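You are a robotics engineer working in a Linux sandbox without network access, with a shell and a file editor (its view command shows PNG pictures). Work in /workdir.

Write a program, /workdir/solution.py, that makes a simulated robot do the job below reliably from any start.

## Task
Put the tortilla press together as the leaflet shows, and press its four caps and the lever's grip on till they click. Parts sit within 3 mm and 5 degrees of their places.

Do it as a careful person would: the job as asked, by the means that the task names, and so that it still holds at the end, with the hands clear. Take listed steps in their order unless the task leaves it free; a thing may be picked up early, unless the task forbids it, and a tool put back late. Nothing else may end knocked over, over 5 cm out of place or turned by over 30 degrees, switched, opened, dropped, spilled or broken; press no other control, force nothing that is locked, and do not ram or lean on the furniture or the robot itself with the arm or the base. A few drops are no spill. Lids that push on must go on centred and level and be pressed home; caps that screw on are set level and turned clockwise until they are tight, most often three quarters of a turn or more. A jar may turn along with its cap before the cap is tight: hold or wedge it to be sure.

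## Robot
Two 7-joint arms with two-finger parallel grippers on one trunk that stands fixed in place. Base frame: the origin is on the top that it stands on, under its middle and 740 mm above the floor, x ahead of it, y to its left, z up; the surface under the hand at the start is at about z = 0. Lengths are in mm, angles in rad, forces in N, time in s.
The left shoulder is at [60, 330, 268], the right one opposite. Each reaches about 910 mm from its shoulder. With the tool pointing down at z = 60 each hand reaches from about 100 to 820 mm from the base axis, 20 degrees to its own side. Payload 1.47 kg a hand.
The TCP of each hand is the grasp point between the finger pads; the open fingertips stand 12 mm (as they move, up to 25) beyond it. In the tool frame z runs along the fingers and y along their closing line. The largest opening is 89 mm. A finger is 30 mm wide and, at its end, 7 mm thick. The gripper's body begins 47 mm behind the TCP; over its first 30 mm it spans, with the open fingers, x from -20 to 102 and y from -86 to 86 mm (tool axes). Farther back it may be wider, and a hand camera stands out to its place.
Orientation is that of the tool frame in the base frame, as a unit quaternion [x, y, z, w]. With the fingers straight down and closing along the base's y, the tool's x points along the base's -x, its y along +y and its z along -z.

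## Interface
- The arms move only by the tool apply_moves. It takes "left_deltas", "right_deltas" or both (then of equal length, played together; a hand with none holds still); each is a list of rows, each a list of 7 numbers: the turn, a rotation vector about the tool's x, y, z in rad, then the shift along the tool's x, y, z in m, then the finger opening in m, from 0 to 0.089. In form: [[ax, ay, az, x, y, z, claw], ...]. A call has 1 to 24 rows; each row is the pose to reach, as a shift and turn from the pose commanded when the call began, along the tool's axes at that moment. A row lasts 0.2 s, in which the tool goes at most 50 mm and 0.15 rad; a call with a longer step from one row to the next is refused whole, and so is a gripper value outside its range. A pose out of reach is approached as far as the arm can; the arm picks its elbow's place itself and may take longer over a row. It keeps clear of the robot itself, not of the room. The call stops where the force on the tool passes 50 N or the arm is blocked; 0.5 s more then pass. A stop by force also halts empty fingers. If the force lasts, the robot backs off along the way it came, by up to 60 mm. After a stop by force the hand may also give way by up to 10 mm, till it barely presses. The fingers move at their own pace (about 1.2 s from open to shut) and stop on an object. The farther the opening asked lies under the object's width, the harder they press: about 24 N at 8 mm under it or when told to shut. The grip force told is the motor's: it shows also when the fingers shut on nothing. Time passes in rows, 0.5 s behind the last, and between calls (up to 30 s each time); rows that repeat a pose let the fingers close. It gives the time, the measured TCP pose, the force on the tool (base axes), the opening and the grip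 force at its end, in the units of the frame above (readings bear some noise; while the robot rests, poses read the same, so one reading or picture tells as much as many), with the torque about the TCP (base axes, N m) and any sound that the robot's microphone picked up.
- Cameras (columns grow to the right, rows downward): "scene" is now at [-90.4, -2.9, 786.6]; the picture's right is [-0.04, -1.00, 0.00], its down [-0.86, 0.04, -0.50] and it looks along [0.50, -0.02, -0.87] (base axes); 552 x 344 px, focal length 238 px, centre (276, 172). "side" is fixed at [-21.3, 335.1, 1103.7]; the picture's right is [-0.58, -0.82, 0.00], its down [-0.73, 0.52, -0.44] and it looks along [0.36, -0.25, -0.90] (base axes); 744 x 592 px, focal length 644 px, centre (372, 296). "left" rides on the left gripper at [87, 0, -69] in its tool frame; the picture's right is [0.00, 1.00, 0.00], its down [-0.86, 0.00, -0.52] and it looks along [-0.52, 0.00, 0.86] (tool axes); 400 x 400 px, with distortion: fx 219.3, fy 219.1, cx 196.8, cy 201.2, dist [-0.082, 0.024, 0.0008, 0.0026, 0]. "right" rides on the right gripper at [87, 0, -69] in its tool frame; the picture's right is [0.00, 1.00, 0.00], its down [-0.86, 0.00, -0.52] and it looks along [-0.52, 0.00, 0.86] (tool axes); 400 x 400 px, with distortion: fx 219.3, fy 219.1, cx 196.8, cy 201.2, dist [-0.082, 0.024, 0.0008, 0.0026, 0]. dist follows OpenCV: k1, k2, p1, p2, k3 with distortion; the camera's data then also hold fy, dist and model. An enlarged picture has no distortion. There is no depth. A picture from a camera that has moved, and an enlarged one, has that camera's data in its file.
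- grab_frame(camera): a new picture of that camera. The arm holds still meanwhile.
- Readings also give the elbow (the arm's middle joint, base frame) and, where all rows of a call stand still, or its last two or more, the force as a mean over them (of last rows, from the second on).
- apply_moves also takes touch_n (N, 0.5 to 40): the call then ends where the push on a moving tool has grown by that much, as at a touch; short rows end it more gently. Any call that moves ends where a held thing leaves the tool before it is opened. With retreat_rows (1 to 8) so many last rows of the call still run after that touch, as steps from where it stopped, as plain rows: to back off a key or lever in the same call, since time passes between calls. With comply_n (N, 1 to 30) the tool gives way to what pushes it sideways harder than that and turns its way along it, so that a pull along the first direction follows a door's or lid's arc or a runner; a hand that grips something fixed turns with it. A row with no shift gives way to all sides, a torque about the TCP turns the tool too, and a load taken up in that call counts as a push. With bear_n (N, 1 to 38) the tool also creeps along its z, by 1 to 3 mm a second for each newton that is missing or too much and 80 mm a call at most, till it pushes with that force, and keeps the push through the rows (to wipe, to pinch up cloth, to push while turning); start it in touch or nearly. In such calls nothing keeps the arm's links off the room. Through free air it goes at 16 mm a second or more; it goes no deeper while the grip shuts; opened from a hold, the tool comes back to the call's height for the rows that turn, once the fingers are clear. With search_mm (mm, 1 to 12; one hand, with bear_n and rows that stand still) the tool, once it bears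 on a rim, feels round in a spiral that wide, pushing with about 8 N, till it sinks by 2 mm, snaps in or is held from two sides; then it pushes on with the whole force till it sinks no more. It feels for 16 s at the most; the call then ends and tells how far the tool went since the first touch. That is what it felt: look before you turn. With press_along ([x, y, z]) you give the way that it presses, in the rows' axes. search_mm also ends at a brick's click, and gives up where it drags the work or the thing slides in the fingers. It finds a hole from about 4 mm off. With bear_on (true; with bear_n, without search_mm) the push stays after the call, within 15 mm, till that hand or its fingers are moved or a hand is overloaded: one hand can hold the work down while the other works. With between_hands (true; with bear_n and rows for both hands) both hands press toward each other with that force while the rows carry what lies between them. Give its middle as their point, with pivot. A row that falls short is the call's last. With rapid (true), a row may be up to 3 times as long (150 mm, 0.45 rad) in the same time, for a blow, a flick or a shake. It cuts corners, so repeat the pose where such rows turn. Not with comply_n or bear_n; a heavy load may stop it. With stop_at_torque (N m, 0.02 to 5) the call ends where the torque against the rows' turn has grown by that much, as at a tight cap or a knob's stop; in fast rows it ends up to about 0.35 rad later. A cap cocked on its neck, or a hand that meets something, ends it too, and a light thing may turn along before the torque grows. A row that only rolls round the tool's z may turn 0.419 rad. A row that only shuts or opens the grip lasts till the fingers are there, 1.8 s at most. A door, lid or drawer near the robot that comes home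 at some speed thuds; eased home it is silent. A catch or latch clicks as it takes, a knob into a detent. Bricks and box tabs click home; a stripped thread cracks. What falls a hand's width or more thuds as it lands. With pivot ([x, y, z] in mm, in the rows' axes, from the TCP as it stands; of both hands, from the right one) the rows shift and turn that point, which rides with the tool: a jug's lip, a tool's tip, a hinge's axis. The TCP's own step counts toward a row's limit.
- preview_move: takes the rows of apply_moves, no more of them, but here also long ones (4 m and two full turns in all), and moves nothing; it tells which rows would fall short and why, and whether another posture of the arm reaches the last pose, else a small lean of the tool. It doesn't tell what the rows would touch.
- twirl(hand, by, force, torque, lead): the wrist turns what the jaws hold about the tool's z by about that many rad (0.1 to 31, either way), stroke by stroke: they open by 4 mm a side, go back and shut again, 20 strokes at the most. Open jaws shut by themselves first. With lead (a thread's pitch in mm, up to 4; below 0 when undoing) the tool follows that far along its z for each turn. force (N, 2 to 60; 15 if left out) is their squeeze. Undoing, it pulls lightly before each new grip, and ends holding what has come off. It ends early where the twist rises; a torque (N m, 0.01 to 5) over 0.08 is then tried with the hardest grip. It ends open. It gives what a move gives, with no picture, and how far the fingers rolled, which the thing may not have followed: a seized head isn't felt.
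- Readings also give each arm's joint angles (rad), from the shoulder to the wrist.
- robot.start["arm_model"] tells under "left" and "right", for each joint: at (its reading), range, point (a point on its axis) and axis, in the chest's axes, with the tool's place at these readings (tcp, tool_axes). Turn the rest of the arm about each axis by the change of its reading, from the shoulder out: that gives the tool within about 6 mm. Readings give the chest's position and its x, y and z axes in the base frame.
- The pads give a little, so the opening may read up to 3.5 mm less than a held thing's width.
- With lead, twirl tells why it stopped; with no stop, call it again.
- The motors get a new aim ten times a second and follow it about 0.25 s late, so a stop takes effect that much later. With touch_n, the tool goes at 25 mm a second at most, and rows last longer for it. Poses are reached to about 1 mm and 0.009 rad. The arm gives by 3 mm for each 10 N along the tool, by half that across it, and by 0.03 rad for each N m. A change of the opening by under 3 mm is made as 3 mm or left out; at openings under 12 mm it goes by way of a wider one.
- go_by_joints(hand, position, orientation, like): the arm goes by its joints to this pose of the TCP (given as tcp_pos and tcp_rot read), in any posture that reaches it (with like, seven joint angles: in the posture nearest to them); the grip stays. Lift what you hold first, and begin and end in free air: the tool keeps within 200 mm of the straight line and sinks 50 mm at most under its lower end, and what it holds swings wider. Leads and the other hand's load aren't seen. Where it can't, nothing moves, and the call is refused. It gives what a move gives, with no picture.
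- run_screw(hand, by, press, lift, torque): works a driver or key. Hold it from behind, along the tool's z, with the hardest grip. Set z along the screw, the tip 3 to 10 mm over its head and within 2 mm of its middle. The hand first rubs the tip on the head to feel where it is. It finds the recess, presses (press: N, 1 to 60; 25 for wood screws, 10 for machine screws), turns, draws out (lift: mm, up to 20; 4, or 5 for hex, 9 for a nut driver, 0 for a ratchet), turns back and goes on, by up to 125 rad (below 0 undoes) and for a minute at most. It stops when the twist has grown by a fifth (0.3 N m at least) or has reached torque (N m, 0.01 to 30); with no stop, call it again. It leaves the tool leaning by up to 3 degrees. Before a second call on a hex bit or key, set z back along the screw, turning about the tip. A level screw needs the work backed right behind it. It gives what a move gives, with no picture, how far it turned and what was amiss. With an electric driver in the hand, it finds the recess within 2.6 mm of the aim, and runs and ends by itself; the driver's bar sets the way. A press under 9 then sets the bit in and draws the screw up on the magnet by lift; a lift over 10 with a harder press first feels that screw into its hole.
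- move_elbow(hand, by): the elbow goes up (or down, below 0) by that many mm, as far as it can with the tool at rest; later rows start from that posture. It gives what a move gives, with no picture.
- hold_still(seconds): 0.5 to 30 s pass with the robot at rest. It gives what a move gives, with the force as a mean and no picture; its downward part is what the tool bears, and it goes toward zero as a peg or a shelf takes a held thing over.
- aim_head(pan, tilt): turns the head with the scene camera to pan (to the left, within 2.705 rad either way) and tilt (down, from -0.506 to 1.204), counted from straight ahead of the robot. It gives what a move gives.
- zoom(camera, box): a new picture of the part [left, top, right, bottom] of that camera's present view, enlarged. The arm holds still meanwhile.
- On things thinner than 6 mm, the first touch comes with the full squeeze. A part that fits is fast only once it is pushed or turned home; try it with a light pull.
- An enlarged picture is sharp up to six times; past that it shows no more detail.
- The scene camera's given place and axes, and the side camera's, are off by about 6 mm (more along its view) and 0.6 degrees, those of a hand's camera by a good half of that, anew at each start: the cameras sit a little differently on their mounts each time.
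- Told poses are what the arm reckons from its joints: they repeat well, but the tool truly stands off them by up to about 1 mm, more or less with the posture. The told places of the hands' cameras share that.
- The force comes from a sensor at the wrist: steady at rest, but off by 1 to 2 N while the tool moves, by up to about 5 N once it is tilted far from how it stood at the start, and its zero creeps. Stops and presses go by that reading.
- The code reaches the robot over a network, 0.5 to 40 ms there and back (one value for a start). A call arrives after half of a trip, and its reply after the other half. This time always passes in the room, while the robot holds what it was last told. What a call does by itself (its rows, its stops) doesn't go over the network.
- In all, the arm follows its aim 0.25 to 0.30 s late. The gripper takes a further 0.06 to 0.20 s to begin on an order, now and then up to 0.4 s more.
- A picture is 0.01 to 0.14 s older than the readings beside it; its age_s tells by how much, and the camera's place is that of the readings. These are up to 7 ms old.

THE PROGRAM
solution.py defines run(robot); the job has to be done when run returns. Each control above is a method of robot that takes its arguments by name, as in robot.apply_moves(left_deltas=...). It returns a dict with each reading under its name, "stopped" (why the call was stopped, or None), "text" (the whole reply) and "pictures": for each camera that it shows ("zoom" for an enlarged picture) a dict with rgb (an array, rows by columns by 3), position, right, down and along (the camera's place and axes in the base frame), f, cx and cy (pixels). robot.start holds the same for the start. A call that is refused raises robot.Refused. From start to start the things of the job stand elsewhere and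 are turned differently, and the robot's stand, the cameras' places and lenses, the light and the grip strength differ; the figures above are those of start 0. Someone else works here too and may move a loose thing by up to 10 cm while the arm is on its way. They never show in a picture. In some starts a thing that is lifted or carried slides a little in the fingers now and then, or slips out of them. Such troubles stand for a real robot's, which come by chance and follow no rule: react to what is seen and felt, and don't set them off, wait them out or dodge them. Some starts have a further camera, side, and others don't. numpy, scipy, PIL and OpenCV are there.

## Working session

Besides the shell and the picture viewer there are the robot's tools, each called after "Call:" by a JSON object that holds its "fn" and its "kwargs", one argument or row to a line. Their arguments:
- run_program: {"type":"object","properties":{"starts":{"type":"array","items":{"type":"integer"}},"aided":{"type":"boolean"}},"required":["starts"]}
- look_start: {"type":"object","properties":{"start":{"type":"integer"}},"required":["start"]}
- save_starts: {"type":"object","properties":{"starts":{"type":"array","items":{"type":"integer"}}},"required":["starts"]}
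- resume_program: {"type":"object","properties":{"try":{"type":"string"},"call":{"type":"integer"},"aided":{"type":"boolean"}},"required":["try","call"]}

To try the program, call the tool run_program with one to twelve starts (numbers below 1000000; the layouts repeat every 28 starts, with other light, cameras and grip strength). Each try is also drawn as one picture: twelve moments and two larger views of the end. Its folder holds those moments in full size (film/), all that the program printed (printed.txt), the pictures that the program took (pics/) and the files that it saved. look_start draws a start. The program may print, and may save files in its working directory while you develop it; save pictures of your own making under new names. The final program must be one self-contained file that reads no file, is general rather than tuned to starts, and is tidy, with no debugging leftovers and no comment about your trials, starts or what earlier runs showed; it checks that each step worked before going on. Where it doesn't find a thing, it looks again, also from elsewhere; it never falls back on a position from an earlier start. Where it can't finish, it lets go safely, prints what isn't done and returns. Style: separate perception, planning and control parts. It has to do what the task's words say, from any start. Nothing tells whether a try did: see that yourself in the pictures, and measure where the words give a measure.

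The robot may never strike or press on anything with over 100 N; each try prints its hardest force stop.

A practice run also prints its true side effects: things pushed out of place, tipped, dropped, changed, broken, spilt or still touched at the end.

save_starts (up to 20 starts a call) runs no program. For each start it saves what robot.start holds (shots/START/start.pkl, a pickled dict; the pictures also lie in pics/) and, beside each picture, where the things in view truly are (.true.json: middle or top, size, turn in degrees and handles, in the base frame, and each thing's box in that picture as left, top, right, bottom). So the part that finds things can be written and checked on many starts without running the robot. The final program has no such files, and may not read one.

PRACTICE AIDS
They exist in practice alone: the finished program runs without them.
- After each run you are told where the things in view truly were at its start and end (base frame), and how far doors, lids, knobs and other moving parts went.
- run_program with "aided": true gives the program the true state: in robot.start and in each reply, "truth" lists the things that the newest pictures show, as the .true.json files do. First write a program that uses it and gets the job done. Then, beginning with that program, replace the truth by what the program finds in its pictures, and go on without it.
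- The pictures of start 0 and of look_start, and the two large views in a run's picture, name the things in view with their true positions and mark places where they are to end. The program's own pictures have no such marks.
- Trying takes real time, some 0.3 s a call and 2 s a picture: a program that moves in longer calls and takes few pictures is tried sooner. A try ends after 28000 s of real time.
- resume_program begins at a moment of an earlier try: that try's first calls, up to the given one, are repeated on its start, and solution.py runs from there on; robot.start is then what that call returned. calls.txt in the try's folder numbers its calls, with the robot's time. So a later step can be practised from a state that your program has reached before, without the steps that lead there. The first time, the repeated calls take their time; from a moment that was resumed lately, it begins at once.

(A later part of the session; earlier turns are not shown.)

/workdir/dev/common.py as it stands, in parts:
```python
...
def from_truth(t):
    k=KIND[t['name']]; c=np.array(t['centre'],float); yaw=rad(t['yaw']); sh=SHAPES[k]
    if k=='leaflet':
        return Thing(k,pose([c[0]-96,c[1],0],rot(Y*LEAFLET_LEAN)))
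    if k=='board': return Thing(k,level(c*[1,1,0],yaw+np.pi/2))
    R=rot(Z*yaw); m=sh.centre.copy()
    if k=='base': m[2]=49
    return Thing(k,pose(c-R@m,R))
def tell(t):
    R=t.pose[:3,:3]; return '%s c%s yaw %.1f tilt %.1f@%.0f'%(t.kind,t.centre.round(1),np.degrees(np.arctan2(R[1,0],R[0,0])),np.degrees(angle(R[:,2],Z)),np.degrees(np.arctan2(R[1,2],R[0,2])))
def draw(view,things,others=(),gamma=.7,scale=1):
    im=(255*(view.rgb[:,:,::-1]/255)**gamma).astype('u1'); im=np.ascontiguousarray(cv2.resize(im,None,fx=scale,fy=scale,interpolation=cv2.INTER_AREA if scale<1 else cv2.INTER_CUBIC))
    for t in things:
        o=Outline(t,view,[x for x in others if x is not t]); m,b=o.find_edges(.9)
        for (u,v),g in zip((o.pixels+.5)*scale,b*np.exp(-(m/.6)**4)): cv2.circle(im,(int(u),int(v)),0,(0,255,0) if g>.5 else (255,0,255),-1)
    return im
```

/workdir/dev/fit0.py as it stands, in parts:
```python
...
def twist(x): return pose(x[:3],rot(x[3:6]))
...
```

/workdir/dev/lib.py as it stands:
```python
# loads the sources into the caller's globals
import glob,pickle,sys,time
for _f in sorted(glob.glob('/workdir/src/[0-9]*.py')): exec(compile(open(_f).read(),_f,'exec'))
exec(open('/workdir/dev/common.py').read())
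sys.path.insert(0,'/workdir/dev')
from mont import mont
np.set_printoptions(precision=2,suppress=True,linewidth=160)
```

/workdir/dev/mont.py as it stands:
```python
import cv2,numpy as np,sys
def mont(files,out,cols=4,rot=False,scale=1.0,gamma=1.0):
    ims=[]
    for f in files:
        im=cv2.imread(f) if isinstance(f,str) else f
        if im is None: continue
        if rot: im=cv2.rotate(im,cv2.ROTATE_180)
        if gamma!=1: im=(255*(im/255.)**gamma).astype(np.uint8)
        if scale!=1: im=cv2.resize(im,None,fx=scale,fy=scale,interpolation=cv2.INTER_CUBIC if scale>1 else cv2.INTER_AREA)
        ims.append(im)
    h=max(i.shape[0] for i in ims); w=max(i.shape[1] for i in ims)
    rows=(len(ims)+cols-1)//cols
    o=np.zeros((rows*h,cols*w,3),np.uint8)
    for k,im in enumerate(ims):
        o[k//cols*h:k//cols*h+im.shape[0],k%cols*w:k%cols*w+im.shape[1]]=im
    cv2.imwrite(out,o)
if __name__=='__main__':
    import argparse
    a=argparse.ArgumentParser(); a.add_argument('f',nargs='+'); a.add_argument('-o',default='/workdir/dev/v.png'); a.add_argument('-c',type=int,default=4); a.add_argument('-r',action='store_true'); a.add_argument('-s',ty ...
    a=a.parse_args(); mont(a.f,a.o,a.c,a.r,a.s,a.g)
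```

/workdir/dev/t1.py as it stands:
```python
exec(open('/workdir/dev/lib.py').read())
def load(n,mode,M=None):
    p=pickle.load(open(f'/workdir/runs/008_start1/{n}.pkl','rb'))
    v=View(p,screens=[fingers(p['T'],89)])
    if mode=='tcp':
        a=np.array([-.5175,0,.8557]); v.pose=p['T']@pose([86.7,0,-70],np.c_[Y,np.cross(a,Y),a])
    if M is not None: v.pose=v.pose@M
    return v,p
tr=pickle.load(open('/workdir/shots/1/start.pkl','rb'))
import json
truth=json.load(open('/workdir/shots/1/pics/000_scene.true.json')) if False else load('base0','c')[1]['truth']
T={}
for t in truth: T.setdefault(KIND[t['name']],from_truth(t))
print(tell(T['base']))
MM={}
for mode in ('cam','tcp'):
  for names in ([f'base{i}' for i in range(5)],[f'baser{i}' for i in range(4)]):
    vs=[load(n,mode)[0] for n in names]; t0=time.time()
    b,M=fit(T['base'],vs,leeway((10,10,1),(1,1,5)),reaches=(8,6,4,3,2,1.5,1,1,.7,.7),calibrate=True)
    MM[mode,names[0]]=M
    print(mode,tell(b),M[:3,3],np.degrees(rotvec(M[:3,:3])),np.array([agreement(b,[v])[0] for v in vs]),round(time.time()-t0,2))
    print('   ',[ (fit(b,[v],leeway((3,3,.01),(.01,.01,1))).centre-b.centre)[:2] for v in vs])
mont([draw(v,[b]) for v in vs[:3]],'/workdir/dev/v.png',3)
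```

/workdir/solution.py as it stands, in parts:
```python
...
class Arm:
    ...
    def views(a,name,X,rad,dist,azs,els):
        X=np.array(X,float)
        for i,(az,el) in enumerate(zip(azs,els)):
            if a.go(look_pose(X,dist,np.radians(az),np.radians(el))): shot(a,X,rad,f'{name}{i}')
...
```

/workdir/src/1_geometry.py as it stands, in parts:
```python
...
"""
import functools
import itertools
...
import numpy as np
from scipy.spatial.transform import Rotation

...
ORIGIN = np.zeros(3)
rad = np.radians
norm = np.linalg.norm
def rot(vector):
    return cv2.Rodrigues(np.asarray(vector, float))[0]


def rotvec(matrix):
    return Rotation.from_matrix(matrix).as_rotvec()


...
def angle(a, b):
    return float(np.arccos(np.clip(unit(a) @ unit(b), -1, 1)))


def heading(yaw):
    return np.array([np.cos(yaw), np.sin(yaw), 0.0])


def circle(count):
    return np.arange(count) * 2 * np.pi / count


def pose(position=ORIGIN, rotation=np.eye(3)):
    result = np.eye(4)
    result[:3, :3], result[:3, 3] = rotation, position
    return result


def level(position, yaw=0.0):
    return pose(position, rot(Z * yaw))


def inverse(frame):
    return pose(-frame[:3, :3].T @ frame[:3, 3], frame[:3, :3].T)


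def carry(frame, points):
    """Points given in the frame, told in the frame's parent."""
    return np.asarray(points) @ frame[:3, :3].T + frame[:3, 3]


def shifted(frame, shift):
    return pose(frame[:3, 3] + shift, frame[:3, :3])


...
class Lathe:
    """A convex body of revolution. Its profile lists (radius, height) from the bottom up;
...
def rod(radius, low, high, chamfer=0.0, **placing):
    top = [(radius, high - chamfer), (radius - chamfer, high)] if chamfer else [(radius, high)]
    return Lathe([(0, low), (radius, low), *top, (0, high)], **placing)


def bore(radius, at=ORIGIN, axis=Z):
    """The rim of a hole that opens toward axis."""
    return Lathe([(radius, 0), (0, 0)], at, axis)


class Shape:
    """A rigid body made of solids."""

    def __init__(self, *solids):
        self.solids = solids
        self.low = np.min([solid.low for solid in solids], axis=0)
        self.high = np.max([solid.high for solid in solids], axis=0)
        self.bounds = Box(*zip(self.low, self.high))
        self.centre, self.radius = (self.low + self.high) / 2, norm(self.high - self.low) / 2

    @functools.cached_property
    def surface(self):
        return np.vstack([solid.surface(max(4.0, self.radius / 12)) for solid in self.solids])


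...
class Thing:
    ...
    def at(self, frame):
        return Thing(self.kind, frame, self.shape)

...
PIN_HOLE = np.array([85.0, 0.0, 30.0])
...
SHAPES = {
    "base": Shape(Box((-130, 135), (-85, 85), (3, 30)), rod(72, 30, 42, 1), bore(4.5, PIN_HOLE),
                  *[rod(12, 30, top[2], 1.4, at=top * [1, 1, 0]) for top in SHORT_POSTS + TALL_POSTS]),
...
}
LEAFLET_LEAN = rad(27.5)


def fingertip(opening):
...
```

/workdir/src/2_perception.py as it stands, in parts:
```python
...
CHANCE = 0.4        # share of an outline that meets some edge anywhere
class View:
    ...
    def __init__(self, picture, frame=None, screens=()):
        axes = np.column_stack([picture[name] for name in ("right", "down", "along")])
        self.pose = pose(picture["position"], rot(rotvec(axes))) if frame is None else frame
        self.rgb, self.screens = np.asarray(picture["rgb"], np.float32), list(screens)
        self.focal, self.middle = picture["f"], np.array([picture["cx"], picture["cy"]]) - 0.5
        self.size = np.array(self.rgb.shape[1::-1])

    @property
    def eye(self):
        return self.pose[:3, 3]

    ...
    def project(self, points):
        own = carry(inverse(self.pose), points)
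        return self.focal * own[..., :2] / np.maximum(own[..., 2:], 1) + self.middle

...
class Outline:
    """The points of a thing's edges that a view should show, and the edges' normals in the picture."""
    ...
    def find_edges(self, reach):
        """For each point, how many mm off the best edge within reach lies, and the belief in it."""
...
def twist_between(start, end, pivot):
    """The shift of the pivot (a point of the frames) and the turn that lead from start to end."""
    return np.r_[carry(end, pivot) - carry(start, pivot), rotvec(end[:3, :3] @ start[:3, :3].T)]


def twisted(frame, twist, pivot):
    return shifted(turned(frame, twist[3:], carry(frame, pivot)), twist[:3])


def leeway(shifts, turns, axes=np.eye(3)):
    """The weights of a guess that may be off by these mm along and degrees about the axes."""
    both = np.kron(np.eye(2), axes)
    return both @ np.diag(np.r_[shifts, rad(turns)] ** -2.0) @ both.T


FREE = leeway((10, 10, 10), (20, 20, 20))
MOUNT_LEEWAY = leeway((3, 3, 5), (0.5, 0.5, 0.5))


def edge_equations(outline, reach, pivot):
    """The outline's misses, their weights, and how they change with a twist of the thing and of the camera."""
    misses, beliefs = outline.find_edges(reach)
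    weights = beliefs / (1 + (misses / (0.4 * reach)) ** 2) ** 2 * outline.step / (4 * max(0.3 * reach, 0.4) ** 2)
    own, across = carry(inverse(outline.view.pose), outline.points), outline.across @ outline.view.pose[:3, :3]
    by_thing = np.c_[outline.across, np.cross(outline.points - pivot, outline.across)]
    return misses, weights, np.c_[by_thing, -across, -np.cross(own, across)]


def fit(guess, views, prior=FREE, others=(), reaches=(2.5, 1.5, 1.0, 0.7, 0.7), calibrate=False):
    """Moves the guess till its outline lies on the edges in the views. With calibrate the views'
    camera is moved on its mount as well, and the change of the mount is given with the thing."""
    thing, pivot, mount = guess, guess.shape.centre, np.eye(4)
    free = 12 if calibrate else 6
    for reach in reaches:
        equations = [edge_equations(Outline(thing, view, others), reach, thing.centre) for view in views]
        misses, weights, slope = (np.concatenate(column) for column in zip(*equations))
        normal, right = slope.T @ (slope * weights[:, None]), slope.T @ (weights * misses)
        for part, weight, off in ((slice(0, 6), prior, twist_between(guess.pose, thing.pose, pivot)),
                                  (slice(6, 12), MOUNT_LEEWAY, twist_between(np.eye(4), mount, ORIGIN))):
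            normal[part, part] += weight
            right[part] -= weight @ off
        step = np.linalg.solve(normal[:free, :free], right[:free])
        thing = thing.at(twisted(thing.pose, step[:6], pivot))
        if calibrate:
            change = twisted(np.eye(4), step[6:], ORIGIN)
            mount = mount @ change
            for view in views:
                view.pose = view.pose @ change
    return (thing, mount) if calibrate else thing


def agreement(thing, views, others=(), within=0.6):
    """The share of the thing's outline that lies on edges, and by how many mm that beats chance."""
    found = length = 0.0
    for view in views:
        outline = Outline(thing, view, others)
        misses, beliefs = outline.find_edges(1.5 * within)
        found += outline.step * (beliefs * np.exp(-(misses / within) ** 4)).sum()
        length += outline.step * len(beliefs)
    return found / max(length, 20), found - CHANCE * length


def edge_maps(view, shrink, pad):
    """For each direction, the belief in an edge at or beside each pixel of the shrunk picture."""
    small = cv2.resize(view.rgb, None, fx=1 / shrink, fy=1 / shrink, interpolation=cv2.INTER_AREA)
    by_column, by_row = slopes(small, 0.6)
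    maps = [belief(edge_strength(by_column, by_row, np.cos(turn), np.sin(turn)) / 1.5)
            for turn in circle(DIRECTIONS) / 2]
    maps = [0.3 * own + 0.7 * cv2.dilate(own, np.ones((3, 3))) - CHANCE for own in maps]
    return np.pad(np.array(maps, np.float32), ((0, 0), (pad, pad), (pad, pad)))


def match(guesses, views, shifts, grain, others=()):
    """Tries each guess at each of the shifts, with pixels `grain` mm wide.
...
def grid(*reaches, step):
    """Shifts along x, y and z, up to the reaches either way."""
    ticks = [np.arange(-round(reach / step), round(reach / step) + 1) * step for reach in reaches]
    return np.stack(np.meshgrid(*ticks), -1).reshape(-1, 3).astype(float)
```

View /workdir/dev/v.png

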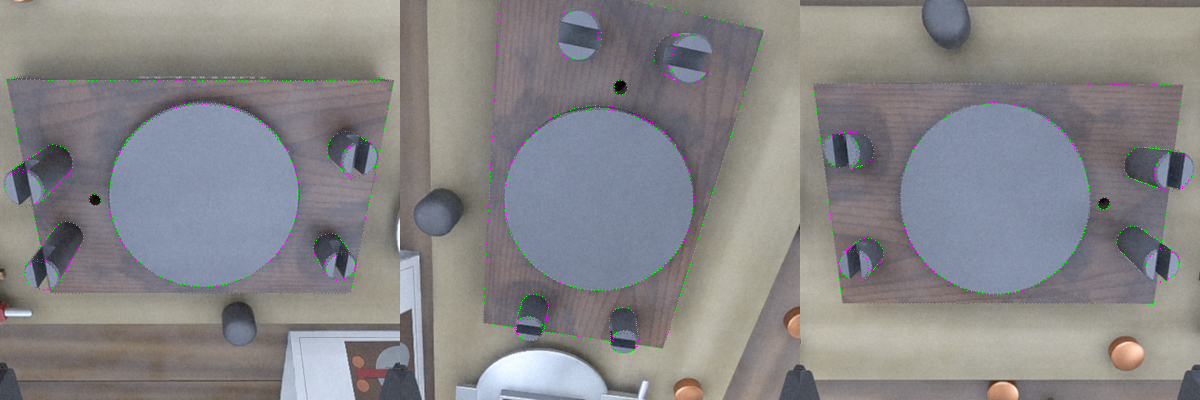

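```bash
cd /workdir && sed -n 60,140p dev/fit0.py; cat dev/m1.py | head -40
```

```text
    def search(s,uv,n,reach):
        k=np.arange(-reach-1,reach+1.01,0.5); t=np.c_[-n[:,1],n[:,0]]
        prof=0
        for o in (-3,-1.5,0,1.5,3):
            g=(uv+o*t)[:,None]+k[None,:,None]*n[:,None]
            prof=prof+cv2.remap(s.im,g[...,0].astype('f4'),g[...,1].astype('f4'),cv2.INTER_LINEAR,borderMode=cv2.BORDER_REPLICATE)/5
        d=(prof[:,2:]-prof[:,:-2])/(prof.mean((1,2),keepdims=True)+25); g=np.sqrt((d**2).sum(2)+6*((d-d.mean(2,keepdims=True))**2).sum(2)); k=k[1:-1]
        peak=(g[:,1:-1]>g[:,:-2])&(g[:,1:-1]>=g[:,2:])
        sc=peak*np.minimum(g[:,1:-1],0.25)*np.exp(-(k[1:-1]/reach)**2*1.5); i=sc.argmax(1)+1; r=np.arange(len(uv))
        a,b,c=g[r,i-1],g[r,i],g[r,i+1]; off=k[i]+0.25*(a-c)/np.minimum(a-2*b+c,-1e-9)
        return off,np.where(sc.max(1)>0,b,0)
PIX=0.5; EX={}
def gripper_solids(w):
    tip=np.interp(w,[0,20,40,60,89],[25,25,23.5,20.5,12]); o=[]
    for sg in (1,-1):
        y=sorted([sg*(w/2-2),sg*(w/2+17)]); o.append(Box([-18,y[0],-50],[18,y[1],tip+3]))
    return o
def measure(v,C,T,solids,reach_mm,step,w=None,Ttool=None):
    eye=apply(inv(T),C[:3,3]); cnt=[s.counts(step) for s in solids]
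    E=[s.edges(eye,c) for s,c in zip(solids,cnt)]; P=np.vstack([e[0] for e in E]); D=np.vstack([e[1] for e in E])
    ok=visible(solids,eye,P); W=apply(T,P)
    if w is not None: ok&=visible(gripper_solids(w),apply(inv(Ttool),C[:3,3]),apply(inv(Ttool),W))
    uv=v.project(C,W); t=v.project(C,apply(T,P+D))-uv; ln=np.linalg.norm(t,axis=1); n=np.c_[-t[:,1],t[:,0]]/ln[:,None]
    sc=v.f/np.linalg.norm(eye); ok&=(uv>4).all(1)&(uv<np.array(v.rgb.shape[1::-1])-5).all(1)&(ln>0.25*sc)
    idx=np.where(ok)[0]; off,g=v.search(uv[idx],n[idx],max(2,round(reach_mm*sc)))
    return dict(idx=idx,cnt=cnt,n=n[idx],m=uv[idx]+off[:,None]*n[idx],g=g,sc=sc,uv=uv[idx])
def resid(v,C,T,solids,M):
    eye=apply(inv(T),C[:3,3]); P=np.vstack([s.edges(eye,c)[0] for s,c in zip(solids,M['cnt'])])[M['idx']]
    return ((v.project(C,apply(T,P))-M['m'])*M['n']).sum(1)/M['sc']
def draw(v,M,gamma=.6,up=1):
    im=(255*(v.rgb[:,:,::-1]/255.)**gamma).astype('u1'); im=cv2.resize(im,None,fx=up,fy=up,interpolation=cv2.INTER_CUBIC)
    for p,m,g in zip(M['uv'],M['m'],M['g']):
        good=g>0.03 and np.linalg.norm(p-m)/M['sc']<0.5
        q=np.round((p+.5)*up-.5).astype(int); im[q[1]:q[1]+up,q[0]:q[0]+up]=(0,255,0) if good else (0,0,255)
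    return im
def load(pat,run='008_start1'):
    o=[]
    for f in sorted(glob.glob(f'/workdir/runs/{run}/{pat}.pkl')):
        p=pickle.load(open(f,'rb')); v=View(p); v.T=p['T']; v.w=p['width']; v.name=f.split('/')[-1][:-4]; o.append(v)
    return o

def bundle(views,model,par,free,mounts,reaches,step=3,fitmount=True,verbose=True,own=0.05):
    par=dict(par); hands=sorted({v.hand for v in views}) if fitmount else []; U=np.array([1,1,1,.003,.003,.003])
    for v in views:
        if not hasattr(v,'own'): v.own=np.zeros(6)
    def posef(q):
        for h in ('left','right'): EX[h]=np.array([q.get(h+k,0) for k in ('f','k')]+[q.get('px',0),q.get('py',0)])
        return pose([q['x'],q['y'],q['z']],rot([0,0,np.radians(q['yaw'])]))
    def cam(v,m,o): return v.told@twist(m*U)@twist(o*U)
    nf=len(free); nh=nf+6*len(hands); nx=nh+6*len(views)
    for reach in reaches:
        Js=[];rs=[];gs=[]
        so=model(par); T=posef(par); alt=[dict(par,**{k:par[k]+.05}) for k in free]; alt=[(model(q),q) for q in alt]
        for k,v in enumerate(views):
            m=mounts[v.hand]; C=cam(v,m,v.own); M=measure(v,C,T,so,reach,step,v.w,v.T); r0=resid(v,C,T,so,M); J=np.zeros((len(r0),nx))
            for i,(a,b) in enumerate(alt): J[:,i]=(resid(v,C,posef(b),a,M)-r0)/.05
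            posef(par)
            for i in range(6):
                J[:,nh+6*k+i]=(resid(v,cam(v,m,v.own+np.eye(6)[i]*.05),T,so,M)-r0)/.05
                if hands: J[:,nf+6*hands.index(v.hand)+i]=J[:,nh+6*k+i]
            Js.append(J);rs.append(r0);gs.append(M['g'])
        J=np.vstack(Js);r0=np.concatenate(rs);g=np.concatenate(gs)
        w0=np.clip((g-.02)/.08,0,1); x=np.zeros(nx); pr=np.r_[np.zeros(nh),np.full(nx-nh,own)]; cur=np.r_[np.zeros(nh),np.concatenate([v.own for v in views])]
        for it in range(8):
            r=r0+J@x; w=w0/(1+(r/(reach*.35))**2)**2
            x=np.linalg.solve(J.T@(J*w[:,None])+np.diag(pr+.02),-J.T@(w*r0)-pr*cur)
        for i,k in enumerate(free): par[k]+=x[i]
        mounts=dict(mounts)
        for i,h in enumerate(hands): mounts[h]=mounts[h]+x[nf+6*i:nf+6*i+6]
        for k,v in enumerate(views): v.own=v.own+x[nh+6*k:nh+6*k+6]
    if verbose:
        print({k:round(float(par[k]),2) for k in free}); print({h:np.round(mounts[h],2).tolist() for h in hands},'med',np.median(np.abs(r[w0>.5])).round(3))
    Ms=[measure(v,cam(v,mounts[v.hand],v.own),posef(par),model(par),reaches[-1],step,v.w,v.T) for v in views]
    return par,mounts,Ms
from fit0 import *
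from mont import mont
def model(q):
    o=[Box([-q['L']/2,-q['W']/2,q['b']],[q['L']/2,q['W']/2,q['h']]),Cyl([q['dx'],0],q['dr'],q['h'],q['dh']-q['dcz']),Cyl([q['dx'],0],q['dr']-q['dc'],q['h'],q['dh'],top=True),Cyl([q['hx'],0],q['hr'],0,q['h'],hole=True)]
    for s in (1,-1):
      for x,y,h in ((q['sx'],q['sy'],q['sh']),(q['tx'],q['ty'],q['th'])):
        o.append(Cyl([x,s*y],q['pr'],q['h'],h-q['cz'],depth=0.01))
        o.append(Cyl([x,s*y],q['pr']-q['c'],q['h'],h,slot=q['sl'],top=True))
    return o
if __name__=='__main__':
    par=dict(x=372,y=79.5,z=12,yaw=-90,L=265,W=170,h=30,dx=-2.5,dr=72,dh=42,dc=1.5,hx=82.5,hr=4.5,sx=-106,sy=40,pr=12,sh=66,sl=9,tx=107.5,ty=30,th=98,c=1.5,cz=1.5,b=3,px=0,py=0,dcz=1.5)
    views=load('base?')+load('short?')+load('baser?')+load('tall?'); mounts=dict(left=np.zeros(6),right=np.zeros(6))
    par,mounts,Ms=bundle(views,model,par,['x','y','z','yaw'],mounts,[8,8,6,6,4,4,3,2,2,1.5,1.5],step=3,own=2)
    par,mounts,Ms=bundle(views,model,par,[k for k in par if k not in('L','W','h')],mounts,[2,2,1.5,1,1,1,.7,.7,.7,.7],step=2,own=1)
    #(v.name,v.own.round(2))
    pickle.dump((par,mounts),open('dev/m1.pkl','wb'))
    mont([draw(v,M) for v,M in zip(views,Ms) if v.name in('base0','base4','short0','short2','tall0','tall3')],'dev/v.png',3)
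```

```bash
cd /workdir && python3 -c "
import pickle;p,m=pickle.load(open('dev/m1.pkl','rb'));print({k:round(float(v),2) for k,v in p.items()},m)"
python3 - <<'E'
s=open('/workdir/src/2_perception.py').read()
i=s.index('def edge_equations'); j=s.index('def agreement')
s=s[:i]+'''def edge_equations(outline, reach, pivot):
    """The outline's misses, their weights, and how they change with a twist of the thing and of the camera."""
    misses, beliefs = outline.find_edges(reach)
    own, across = carry(inverse(outline.view.pose), outline.points), outline.across @ outline.view.pose[:3, :3]
    by_thing = np.c_[outline.across, np.cross(outline.points - pivot, outline.across)]
    return misses, beliefs ** 2 * outline.step, np.c_[by_thing, -across, -np.cross(own, across)]


def robust_step(misses, weights, slope, scale, prior, off):
    """The change that best explains the misses, leaving out those far over the scale."""
    step = np.zeros(len(off))
    for width in scale * np.array([2, 1.5, 1, 1, 1, 1]):
        weighted = slope.T * weights / (1 + ((misses - slope @ step) / width) ** 2) ** 2
        step = np.linalg.solve(weighted @ slope + prior, weighted @ misses - prior @ off)
    return step


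def fit(guess, views, prior=FREE, others=(), reaches=(2.5, 1.5, 1.0, 0.7, 0.7), calibrate=False):
    """Moves the guess till its outline lies on the edges in the views. With calibrate the views'
    camera is moved on its mount as well, and the change of the mount is given with the thing."""
    thing, pivot, mount = guess, guess.shape.centre, np.eye(4)
    prior = block_diag(prior, MOUNT_LEEWAY) if calibrate else prior
    for reach in reaches:
        equations = [edge_equations(Outline(thing, view, others), reach, thing.centre) for view in views]
        misses, weights, slope = (np.concatenate(column) for column in zip(*equations))
        off = np.r_[twist_between(guess.pose, thing.pose, pivot), twist_between(np.eye(4), mount, ORIGIN)]
        step = robust_step(misses, weights, slope[:, :len(prior)], 0.4 * reach, prior, off[:len(prior)])
        thing = thing.at(twisted(thing.pose, step[:6], pivot))
        if calibrate:
            change = twisted(np.eye(4), step[6:], ORIGIN)
            mount = mount @ change
            for view in views:
                view.pose = view.pose @ change
    return (thing, mount) if calibrate else thing


'''+s[j:]
open('/workdir/src/2_perception.py','w').write(s)
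s=open('/workdir/src/1_geometry.py').read()
s=s.replace("from scipy.spatial.transform","from scipy.linalg import block_diag\nfrom scipy.spatial.transform")
open('/workdir/src/1_geometry.py','w').write(s)
E
sed -i 's/reaches=(8,6,4,3,2,1.5,1,1,.7,.7)/reaches=(10,8,8,6,6,4,4,3,3,2,2,1.5,1,1,.7,.7)/' dev/t1.py; python3 dev/t1.py
```

```text
{'x': 371.93, 'y': 80.48, 'z': 12.28, 'yaw': -89.87, 'L': 265.0, 'W': 170.0, 'h': 30.0, 'dx': -2.43, 'dr': 71.12, 'dh': 41.91, 'dc': -0.07, 'hx': 82.57, 'hr': 4.41, 'sx': -105.56, 'sy': 40.06, 'pr': 11.91, 'sh': 66.08, 'sl': 9.19, 'tx': 107.78, 'ty': 30.03, 'th': 98.02, 'c': 1.23, 'cz': 1.63, 'b': 2.91, 'px': 0.05, 'py': -0.1, 'dcz': 2.56} {'left': array([-2.63714347,  1.02162691, -0.78279796,  1.83369303, -0.64395475,
        0.40362108]), 'right': array([-0.4998176 ,  0.8278471 ,  7.35168193,  2.62171994,  2.69634962,
       -1.22047258])}
base c[372.   79.   62.5] yaw -90.0 tilt 0.0@0
cam base c[372.2  80.5  64.4] yaw -90.7 tilt 0.6@-79 [-0.41 -0.   -2.72] [-0.02 -0.62  0.72] [0.47 0.52 0.67 0.63 0.38] 0.63
    [array([-0.32,  0.4 ]), array([0.13, 0.14]), array([-0.18, -0.03]), array([-0.16, -0.02]), array([ 0.49, -0.55])]
cam base c[372.4  80.2  63.8] yaw -90.4 tilt 0.2@-67 [0.48 0.44 5.88] [0.3  0.18 0.21] [0.53 0.56 0.63 0.49] 0.48
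    [array([-0.02,  0.11]), array([ 0.05, -0.  ]), array([0.1 , 0.01]), array([-0.2 , -0.12])]
tcp base c[372.   81.1  63.7] yaw -91.1 tilt 0.7@-67 [ 0.1  -0.75 -2.  ] [-0.05 -0.77  1.09] [0.4  0.51 0.67 0.63 0.4 ] 0.6
    [array([-0.29,  0.85]), array([0.02, 0.28]), array([-0.1 , -0.05]), array([-0.17, -0.02]), array([ 0.54, -0.48])]
tcp base c[372.   79.7  63.5] yaw -90.3 tilt 0.0@-45 [1.02 1.85 6.38] [0.57 0.14 0.08] [0.51 0.54 0.63 0.47] 0.48
    [array([-0.34,  0.05]), array([0.19, 0.09]), array([ 0.04, -0.05]), array([-0.15, -0.2 ])]
```

```bash
cd /workdir && cat > dev/t2.py <<'E'
exec(open('/workdir/dev/t1.py').read().split('MM={}')[0])
p,m=pickle.load(open('dev/m1.pkl','rb'))
for mode in ('cam','tcp'):
 for h,names in (('left',[f'base{i}' for i in range(5)]),('right',[f'baser{i}' for i in range(4)])):
    M0=twisted(np.eye(4),m[h]*[1,1,1,.003,.003,.003],ORIGIN)
    vs=[load(n,mode,M0)[0] for n in names]
    g=T['base'].at(level([371.93,80.48+2.5,12.28],rad(-89.87)))
    b,M=fit(g,vs,leeway((10,10,1),(1,1,5)),reaches=(2,2,1.5,1,1,.7,.7),calibrate=True); M=M0@M
    print(mode,tell(b),M[:3,3],np.degrees(rotvec(M[:3,:3])),np.array([agreement(b,[v])[0] for v in vs]))
    print('   ',[ (fit(b,[v],leeway((3,3,.01),(.01,.01,1))).centre-b.centre)[:2] for v in vs])
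    if h=='left' and mode=='cam': mont([draw(v,[b],scale=1.5) for v in (vs[0],vs[4])],'/workdir/dev/v.png',3)
E
python3 dev/t2.py
```

```text
base c[372.   79.   62.5] yaw -90.0 tilt 0.0@0
cam base c[372.2  80.5  64.4] yaw -90.7 tilt 0.6@-80 [-0.49  0.11 -2.76] [-0.   -0.61  0.72] [0.47 0.52 0.67 0.63 0.38]
    [array([-0.32,  0.4 ]), array([0.12, 0.13]), array([-0.2 , -0.04]), array([-0.16, -0.03]), array([ 0.49, -0.57])]
cam base c[372.4  80.2  63.8] yaw -90.1 tilt 0.2@-68 [-0.04  0.53  5.93] [ 0.32  0.32 -0.05] [0.53 0.56 0.63 0.49]
    [array([-0.01,  0.1 ]), array([0.06, 0.02]), array([0.1, 0. ]), array([-0.21, -0.12])]
tcp base c[372.   81.1  63.8] yaw -91.1 tilt 0.7@-67 [ 0.05 -0.6  -2.07] [-0.03 -0.76  1.09] [0.4  0.51 0.67 0.63 0.4 ]
    [array([-0.29,  0.85]), array([0.02, 0.29]), array([-0.12, -0.05]), array([-0.17, -0.03]), array([ 0.53, -0.5 ])]
tcp base c[372.   79.7  63.5] yaw -89.9 tilt 0.0@-53 [0.45 2.02 6.39] [ 0.6   0.29 -0.21] [0.51 0.54 0.63 0.47]
    [array([-0.37,  0.05]), array([0.21, 0.1 ]), array([ 0.04, -0.05]), array([-0.16, -0.15])]
```

View /workdir/dev/v.png

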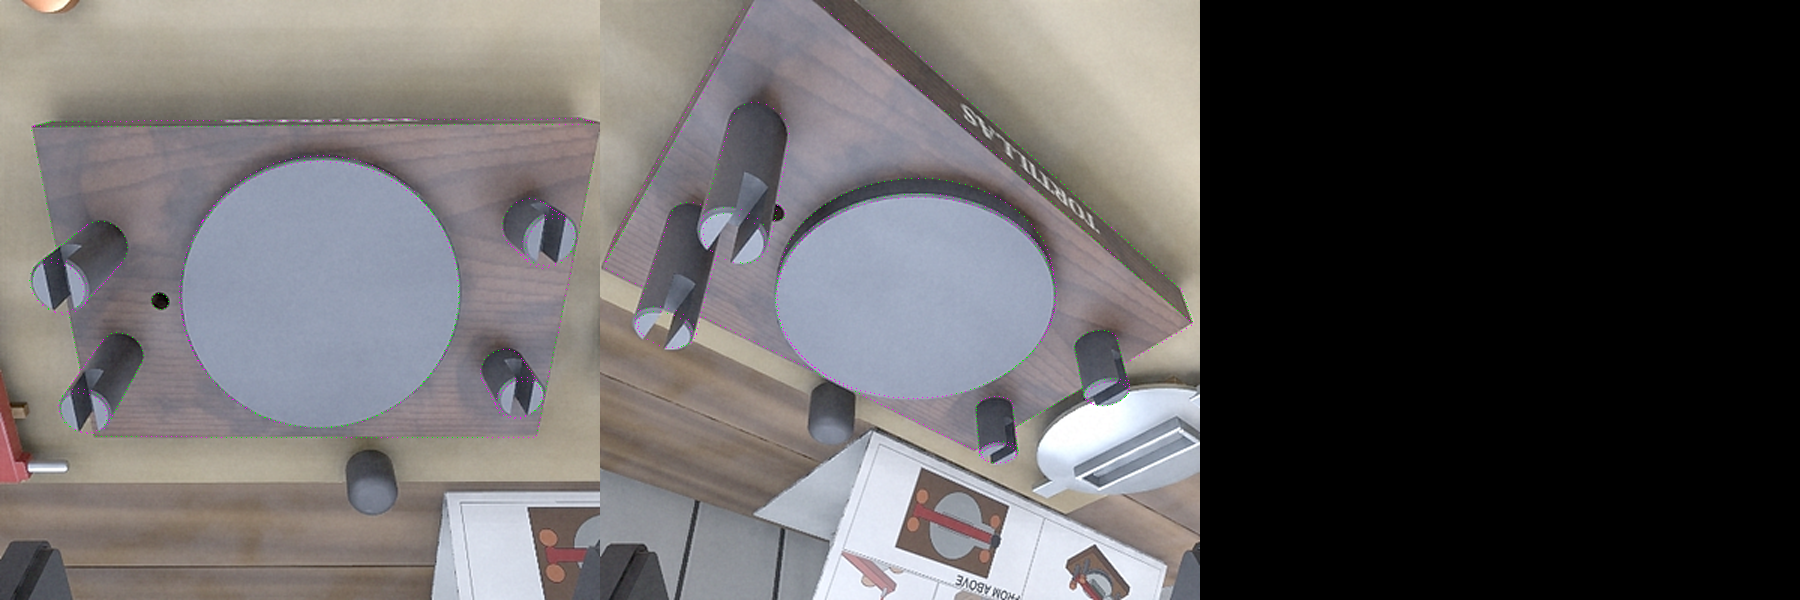

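```bash
cd /workdir && python3 - <<'E'
s=open('/workdir/src/2_perception.py').read()
i=s.index('def leeway'); j=s.index('def edge_maps')
s=s[:i]+'''def leeway(shifts, turns, axes=np.eye(3)):
    """The covariance of a pose that may be off by these mm along and degrees about the axes."""
    both = np.kron(np.eye(2), axes)
    return both @ np.diag(np.r_[np.broadcast_to(shifts, 3), rad(np.broadcast_to(turns, 3))] ** 2) @ both.T


FREE = leeway(10, 20)
FIXED = leeway(0.001, 0.001)
POSTURE_LEEWAY = leeway(0.3, 0.06)
MOUNT_LEEWAY = leeway((3, 3, 5), 0.5)
FINE = (2.5, 1.5, 1.0, 0.7, 0.7)

Fit = collections.namedtuple("Fit", "thing views share score offsets")


def edge_equations(outline, reach, pivot):
    """The outline's misses, their weights, and how they change with a twist of the thing and of the camera."""
    misses, beliefs = outline.find_edges(reach)
    own, across = carry(inverse(outline.view.pose), outline.points), outline.across @ outline.view.pose[:3, :3]
    by_thing = np.c_[outline.across, np.cross(outline.points - pivot, outline.across)]
    return misses, beliefs ** 2 * outline.step, by_thing, -np.c_[across, np.cross(own, across)]


def robust_step(misses, weights, slope, scale, prior, off):
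    """The change that best explains the misses, leaving out those far over the scale."""
    step = np.zeros(len(off))
    for width in scale * np.array([2, 1.5, 1, 1, 1, 1]):
        weighted = slope.T * weights / (1 + ((misses - slope @ step) / width) ** 2) ** 2
        step = np.linalg.solve(weighted @ slope + prior, weighted @ misses - prior @ off)
    return step


def fit(guess, views, unsure=FREE, others=(), reaches=FINE, each_view=POSTURE_LEEWAY, all_views=FIXED):
    """Moves the guess till its outline lies on the edges in the views. The cameras give a little too:
    each by itself, as the arm's reckoning errs, and all alike, as their mount does."""
    count, pivot = len(views), guess.shape.centre
    cameras = np.kron(np.eye(count), each_view) + np.kron(np.ones((count, count)), all_views)
    prior = np.linalg.inv(block_diag(unsure, cameras))
    thing, moved, offsets = guess, views, np.zeros((count, 6))
    for reach in reaches:
        misses, weights, by_thing, by_camera = zip(*[
            edge_equations(Outline(thing, view, others), reach, thing.centre) for view in moved])
        step = robust_step(np.concatenate(misses), np.concatenate(weights),
                           np.c_[np.vstack(by_thing), block_diag(*by_camera)], 0.4 * reach, prior,
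                           np.r_[twist_between(guess.pose, thing.pose, pivot), offsets.ravel()])
        thing = thing.at(twisted(thing.pose, step[:6], pivot))
        offsets = offsets + step[6:].reshape(count, 6)
        moved = [view.moved(offset) for view, offset in zip(views, offsets)]
    return Fit(thing, moved, *agreement(thing, moved, others), offsets)


def agreement(thing, views, others=(), within=0.5):
    """The share of the thing's outline that lies on edges, and by how many mm that beats chance."""
    found = length = 0.0
    for view in views:
        outline = Outline(thing, view, others)
        misses, beliefs = outline.find_edges(1.5 * within)
        found += outline.step * (beliefs * np.exp(-(misses / within) ** 4)).sum()
        length += outline.step * len(beliefs)
    return found / max(length, 20), found - CHANCE * length


'''+s[j:]
s=s.replace('''        self.size = np.array(self.rgb.shape[1::-1])
''','''        self.size, self.slopes = np.array(self.rgb.shape[1::-1]), slopes(self.rgb, 1.0)
''').replace('''    @functools.cached_property
    def slopes(self):
        return slopes(self.rgb, 1.0)
''','''    def moved(self, twist):
        """The same picture, with its camera shifted and turned along its own axes."""
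        view = copy.copy(self)
        view.pose = self.pose @ pose(twist[:3], rot(twist[3:]))
        return view
''')
open('/workdir/src/2_perception.py','w').write(s)
s=open('/workdir/src/1_geometry.py').read()
s=s.replace("import functools","import collections\nimport copy\nimport functools")
s=s.replace("rod(72, 30, 42, 1), bore(4.5, PIN_HOLE)","Lathe([(0, 30), (72, 30), (71.1, 42), (0, 42)]),\n                  bore(4.5, PIN_HOLE)")
s=s.replace("return Lathe([(0, low), (radius, low), *top, (0, high)], **placing)","return Lathe([(0, low), (radius, low), *top, (0, high)], soft=(2,) if chamfer else (), **placing)")
open('/workdir/src/1_geometry.py','w').write(s)
E
cat > dev/t2.py <<'E'
exec(open('/workdir/dev/t1.py').read().split('MM={}')[0])
MM={}
for mode in ('cam','tcp'):
 for h,names in (('left',[f'base{i}' for i in range(5)]),('right',[f'baser{i}' for i in range(4)])):
    vs=[load(n,mode)[0] for n in names]; t0=time.time()
    F=fit(T['base'],vs,leeway((10,10,.5),(.5,.5,5)),reaches=(10,8,6,4,3,2,2,1.5,1,1,.7,.7),all_views=MOUNT_LEEWAY); m=F.offsets.mean(0)
    MM[mode,h]=pose(m[:3],rot(m[3:]))
    print(mode,tell(F.thing),m[:3],np.degrees(m[3:]),np.array([agreement(F.thing,[v])[0] for v in F.views]),time.time()-t0)
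    print('   ',F.offsets[:,:3].std(0),np.degrees(F.offsets[:,3:].std(0)))
pickle.dump(MM,open('/workdir/dev/mm.pkl','wb'))
E
python3 dev/t2.py
```

```text
base c[372.   79.   62.5] yaw -90.0 tilt 0.0@0
cam base c[372.2  80.9  62.7] yaw -90.0 tilt 0.3@-112 [-2.09  0.49 -0.62] [ 0.2  -0.23  0.2 ] [0.58 0.61 0.72 0.61 0.69] 0.3939208984375
    [0.21 0.21 0.08] [0.05 0.04 0.03]
cam base c[372.3  80.4  62.6] yaw -90.2 tilt 0.1@-169 [0.58 1.05 7.69] [0.47 0.22 0.02] [0.53 0.57 0.66 0.5 ] 0.315218448638916
    [0.07 0.06 0.14] [0.01 0.01 0.  ]
tcp base c[372.   81.5  62.7] yaw -90.1 tilt 0.3@-86 [-1.83  0.49 -0.6 ] [ 0.23 -0.29  0.31] [0.58 0.6  0.72 0.61 0.7 ] 0.40053653717041016
    [0.25 0.16 0.13] [0.04 0.05 0.03]
tcp base c[372.   79.6  62.6] yaw -90.2 tilt 0.0@-163 [0.69 0.97 7.34] [0.49 0.21 0.03] [0.53 0.56 0.66 0.5 ] 0.31564784049987793
    [0.04 0.1  0.09] [0.02 0.01 0.01]
```

```bash
cd /workdir && cat >> src/2_perception.py <<'E'


@functools.lru_cache(maxsize=None)
def orientations(kind):
    """The ways a part of this kind may lie, closely enough spaced to start a fit from."""
    if kind in ROUND:
        return [rot(heading(turn) * tilt) for tilt in rad(np.arange(0, 181, 15))
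                for turn in circle(max(1, int(round(24 * np.sin(tilt)))))]
    leans = [(0, 0), (0, 12), (0, -12), (25, 0), (-25, 0), (45, 0)] if kind == "block" else [(0, 0)]
    yaws = circle(90)[:45] if kind == "block" else circle(120)
    return [rot(Z * yaw) @ rot(Y * rad(pitch)) @ rot(X * rad(roll)) for yaw in yaws for roll, pitch in leans]


def recognise(guess, views, others, reach=(16, 16, 12)):
    """The best fit of a part that lies any way round, with its middle near that of the guess."""
    centre, grain = guess.shape.centre, max(1.0, guess.shape.radius / 45)
    guesses = [guess.at(pose(guess.centre - turn @ centre, turn)) for turn in orientations(guess.kind)]
    unlike = []
    for option in match(guesses, views, grid(*reach, step=grain), grain, others)[:40]:
        along = 2 if guess.kind in ROUND else 0
        if len(unlike) < 7 and all(angle(option.pose[:3, along], other.pose[:3, along]) > 0.3 for other in unlike):
            unlike.append(option)
    reaches = (*(4, 3) * (grain > 1.5), 2, 1.5, 1, 0.7, 0.7)
    return max((fit(option, views, FREE, others, reaches) for option in unlike), key=lambda found: found.score)
E
python3 - <<'E'
s=open('/workdir/src/1_geometry.py').read()
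s=s.replace("LEAFLET_LEAN = rad(27.5)\n","LEAFLET_LEAN = rad(27.5)\nROUND = (\"pin\", \"cap\", \"grip\")\n")
open('/workdir/src/1_geometry.py','w').write(s)
E
cat > dev/t3.py <<'E'
exec(open('/workdir/dev/t1.py').read().split('MM={}')[0])
MM=pickle.load(open('/workdir/dev/mm.pkl','rb')); ims=[]
rs=np.random.RandomState(1)
for k,h in (('cap','right'),('pin','right'),('grip','right'),('block','right'),('lever','right'),('leaf','left')):
  for pair in ((0,1),(0,2),(1,2)):
    L=[load(f'{k}{i}','tcp',MM['tcp',h]) for i in pair]; vs=[l[0] for l in L]
    g=min([from_truth(t) for t in truth if KIND[t['name']]==k],key=lambda t:norm(vs[0].project(t.centre)-200)); t0=time.time()
    F=recognise(g.at(shifted(g.pose,rs.uniform(-8,8,3))),vs,[])
    print(tell(F.thing),'true',g.centre,round(F.share,2),round(F.score),round(time.time()-t0,2))
  ims.append(draw(F.views[0],[F.thing]))
mont(ims,'/workdir/dev/v.png',3)
E
python3 dev/t3.py
```

```text
base c[372.   79.   62.5] yaw -90.0 tilt 0.0@0
cap c[225.6 -42.   18.6] yaw 0.0 tilt 0.3@-56 true [226. -42.  19.] 0.94 171 0.62
cap c[226.3 -42.3  19. ] yaw -0.0 tilt 0.1@87 true [226. -42.  19.] 0.96 187 0.6
cap c[226.1 -42.   19.1] yaw -0.0 tilt 0.2@9 true [226. -42.  19.] 0.93 169 0.58
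pin c[160.8  24.6  13.2] yaw -0.0 tilt 0.2@-141 true [161.  25.  14.] 0.87 130 0.59
pin c[160.6  24.6  13.2] yaw -0.0 tilt 0.1@-128 true [161.  25.  14.] 0.87 136 0.63
pin c[160.8  24.6  13.4] yaw 0.0 tilt 0.1@-66 true [161.  25.  14.] 0.89 132 0.57
grip c[498.8 116.2  29.4] yaw -0.0 tilt 0.1@-165 true [499. 116.  30.] 0.75 116 0.51
grip c[499.5 116.2  27.8] yaw 0.0 tilt 0.3@144 true [499. 116.  30.] 0.88 152 0.5
grip c[499.1 116.5  29.2] yaw -0.0 tilt 0.8@105 true [499. 116.  30.] 0.81 135 0.5
block c[ 333.1 -257.    10.3] yaw 155.5 tilt 0.5@129 true [ 333. -257.   11.] 0.87 324 0.44
block c[ 333.3 -257.    10.4] yaw 155.5 tilt 0.5@-125 true [ 333. -257.   11.] 0.88 332 0.44
block c[ 333.  -257.3   10.5] yaw 155.5 tilt 0.4@115 true [ 333. -257.   11.] 0.84 323 0.45Traceback (most recent call last):
  File "/workdir/dev/t3.py", line 8, in <module>
    F=recognise(g.at(shifted(g.pose,rs.uniform(-8,8,3))),vs,[])
  File "/workdir/src/2_perception.py", line 238, in recognise
    reaches = (*(4, 3) * (grain > 1.5), 2, 1.5, 1, 0.7, 0.7)
                ~~~~~~~^~~~~~~~~~~~~~~
TypeError: can't multiply sequence by non-int of type 'numpy.bool'
```

View /workdir/dev/v.png

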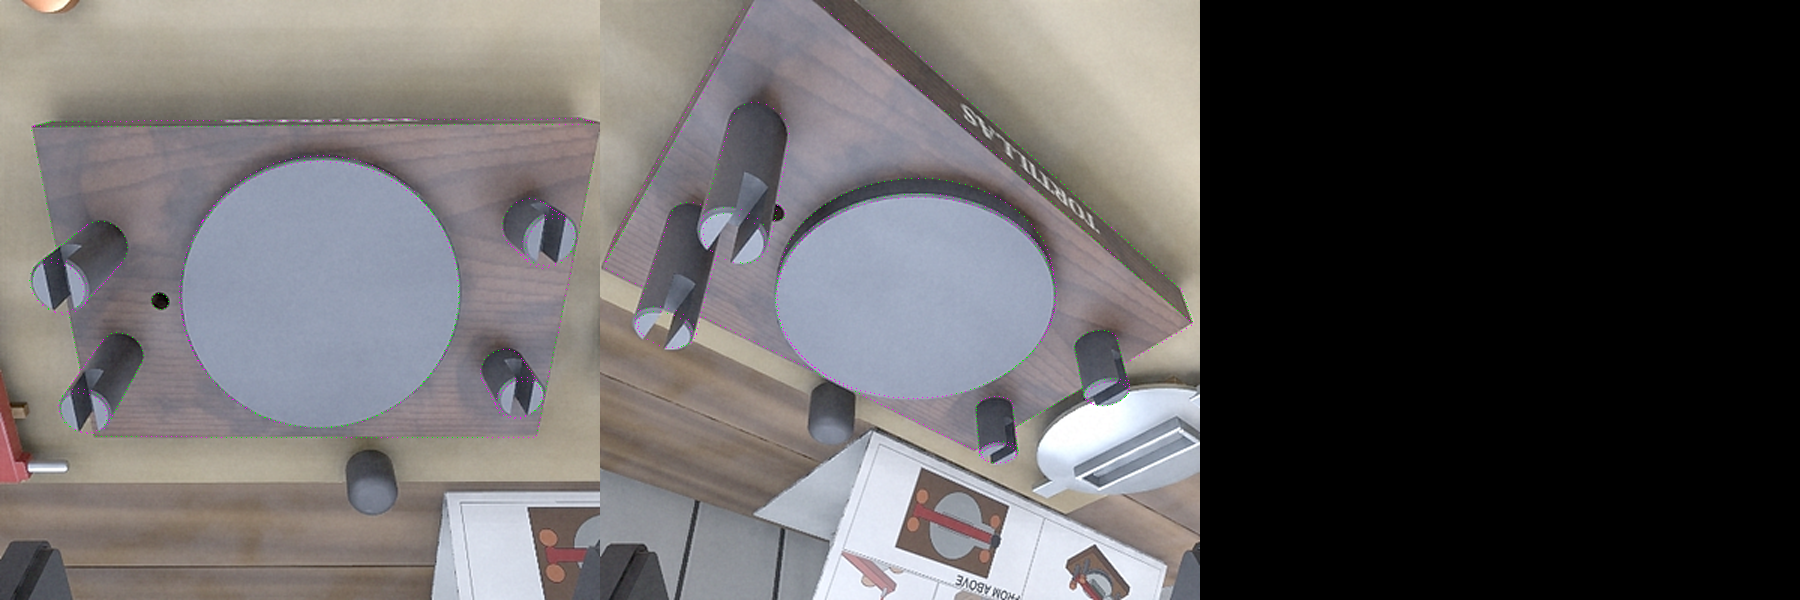

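```bash
cd /workdir && python3 - <<'E'
s=open('/workdir/src/2_perception.py').read()
s=s.replace("reaches = (*(4, 3) * (grain > 1.5), 2, 1.5, 1, 0.7, 0.7)","reaches = (2 * grain, 1.5 * grain, *FINE[1:])")
open('/workdir/src/2_perception.py','w').write(s)
E
python3 dev/t3.py | tail -9
```

```text
block c[ 333.1 -257.    10.3] yaw 155.5 tilt 0.5@129 true [ 333. -257.   11.] 0.87 324 0.43
block c[ 333.3 -257.    10.4] yaw 155.5 tilt 0.5@-125 true [ 333. -257.   11.] 0.88 332 0.46
block c[ 333.1 -257.3   10.4] yaw 155.5 tilt 0.3@101 true [ 333. -257.   11.] 0.84 324 0.47
lever c[ 368.8 -120.    35.5] yaw -0.2 tilt 0.4@158 true [ 369. -120.   36.] 0.48 202 0.57
lever c[ 372.  -120.7   34.1] yaw -0.2 tilt 1.6@-47 true [ 369. -120.   36.] 0.52 234 0.59
lever c[ 368.6 -119.9   35.2] yaw -0.2 tilt 0.4@-174 true [ 369. -120.   36.] 0.62 442 0.61
leaf c[381.8 319.9  30.2] yaw -0.2 tilt 1.1@-75 true [383. 318.  31.] 0.57 598 1.02
leaf c[381.8 319.   30.2] yaw -0.1 tilt 1.5@-69 true [383. 318.  31.] 0.61 703 0.92
leaf c[381.4 319.7  30.3] yaw -0.2 tilt 0.4@-63 true [383. 318.  31.] 0.51 373 0.94
```

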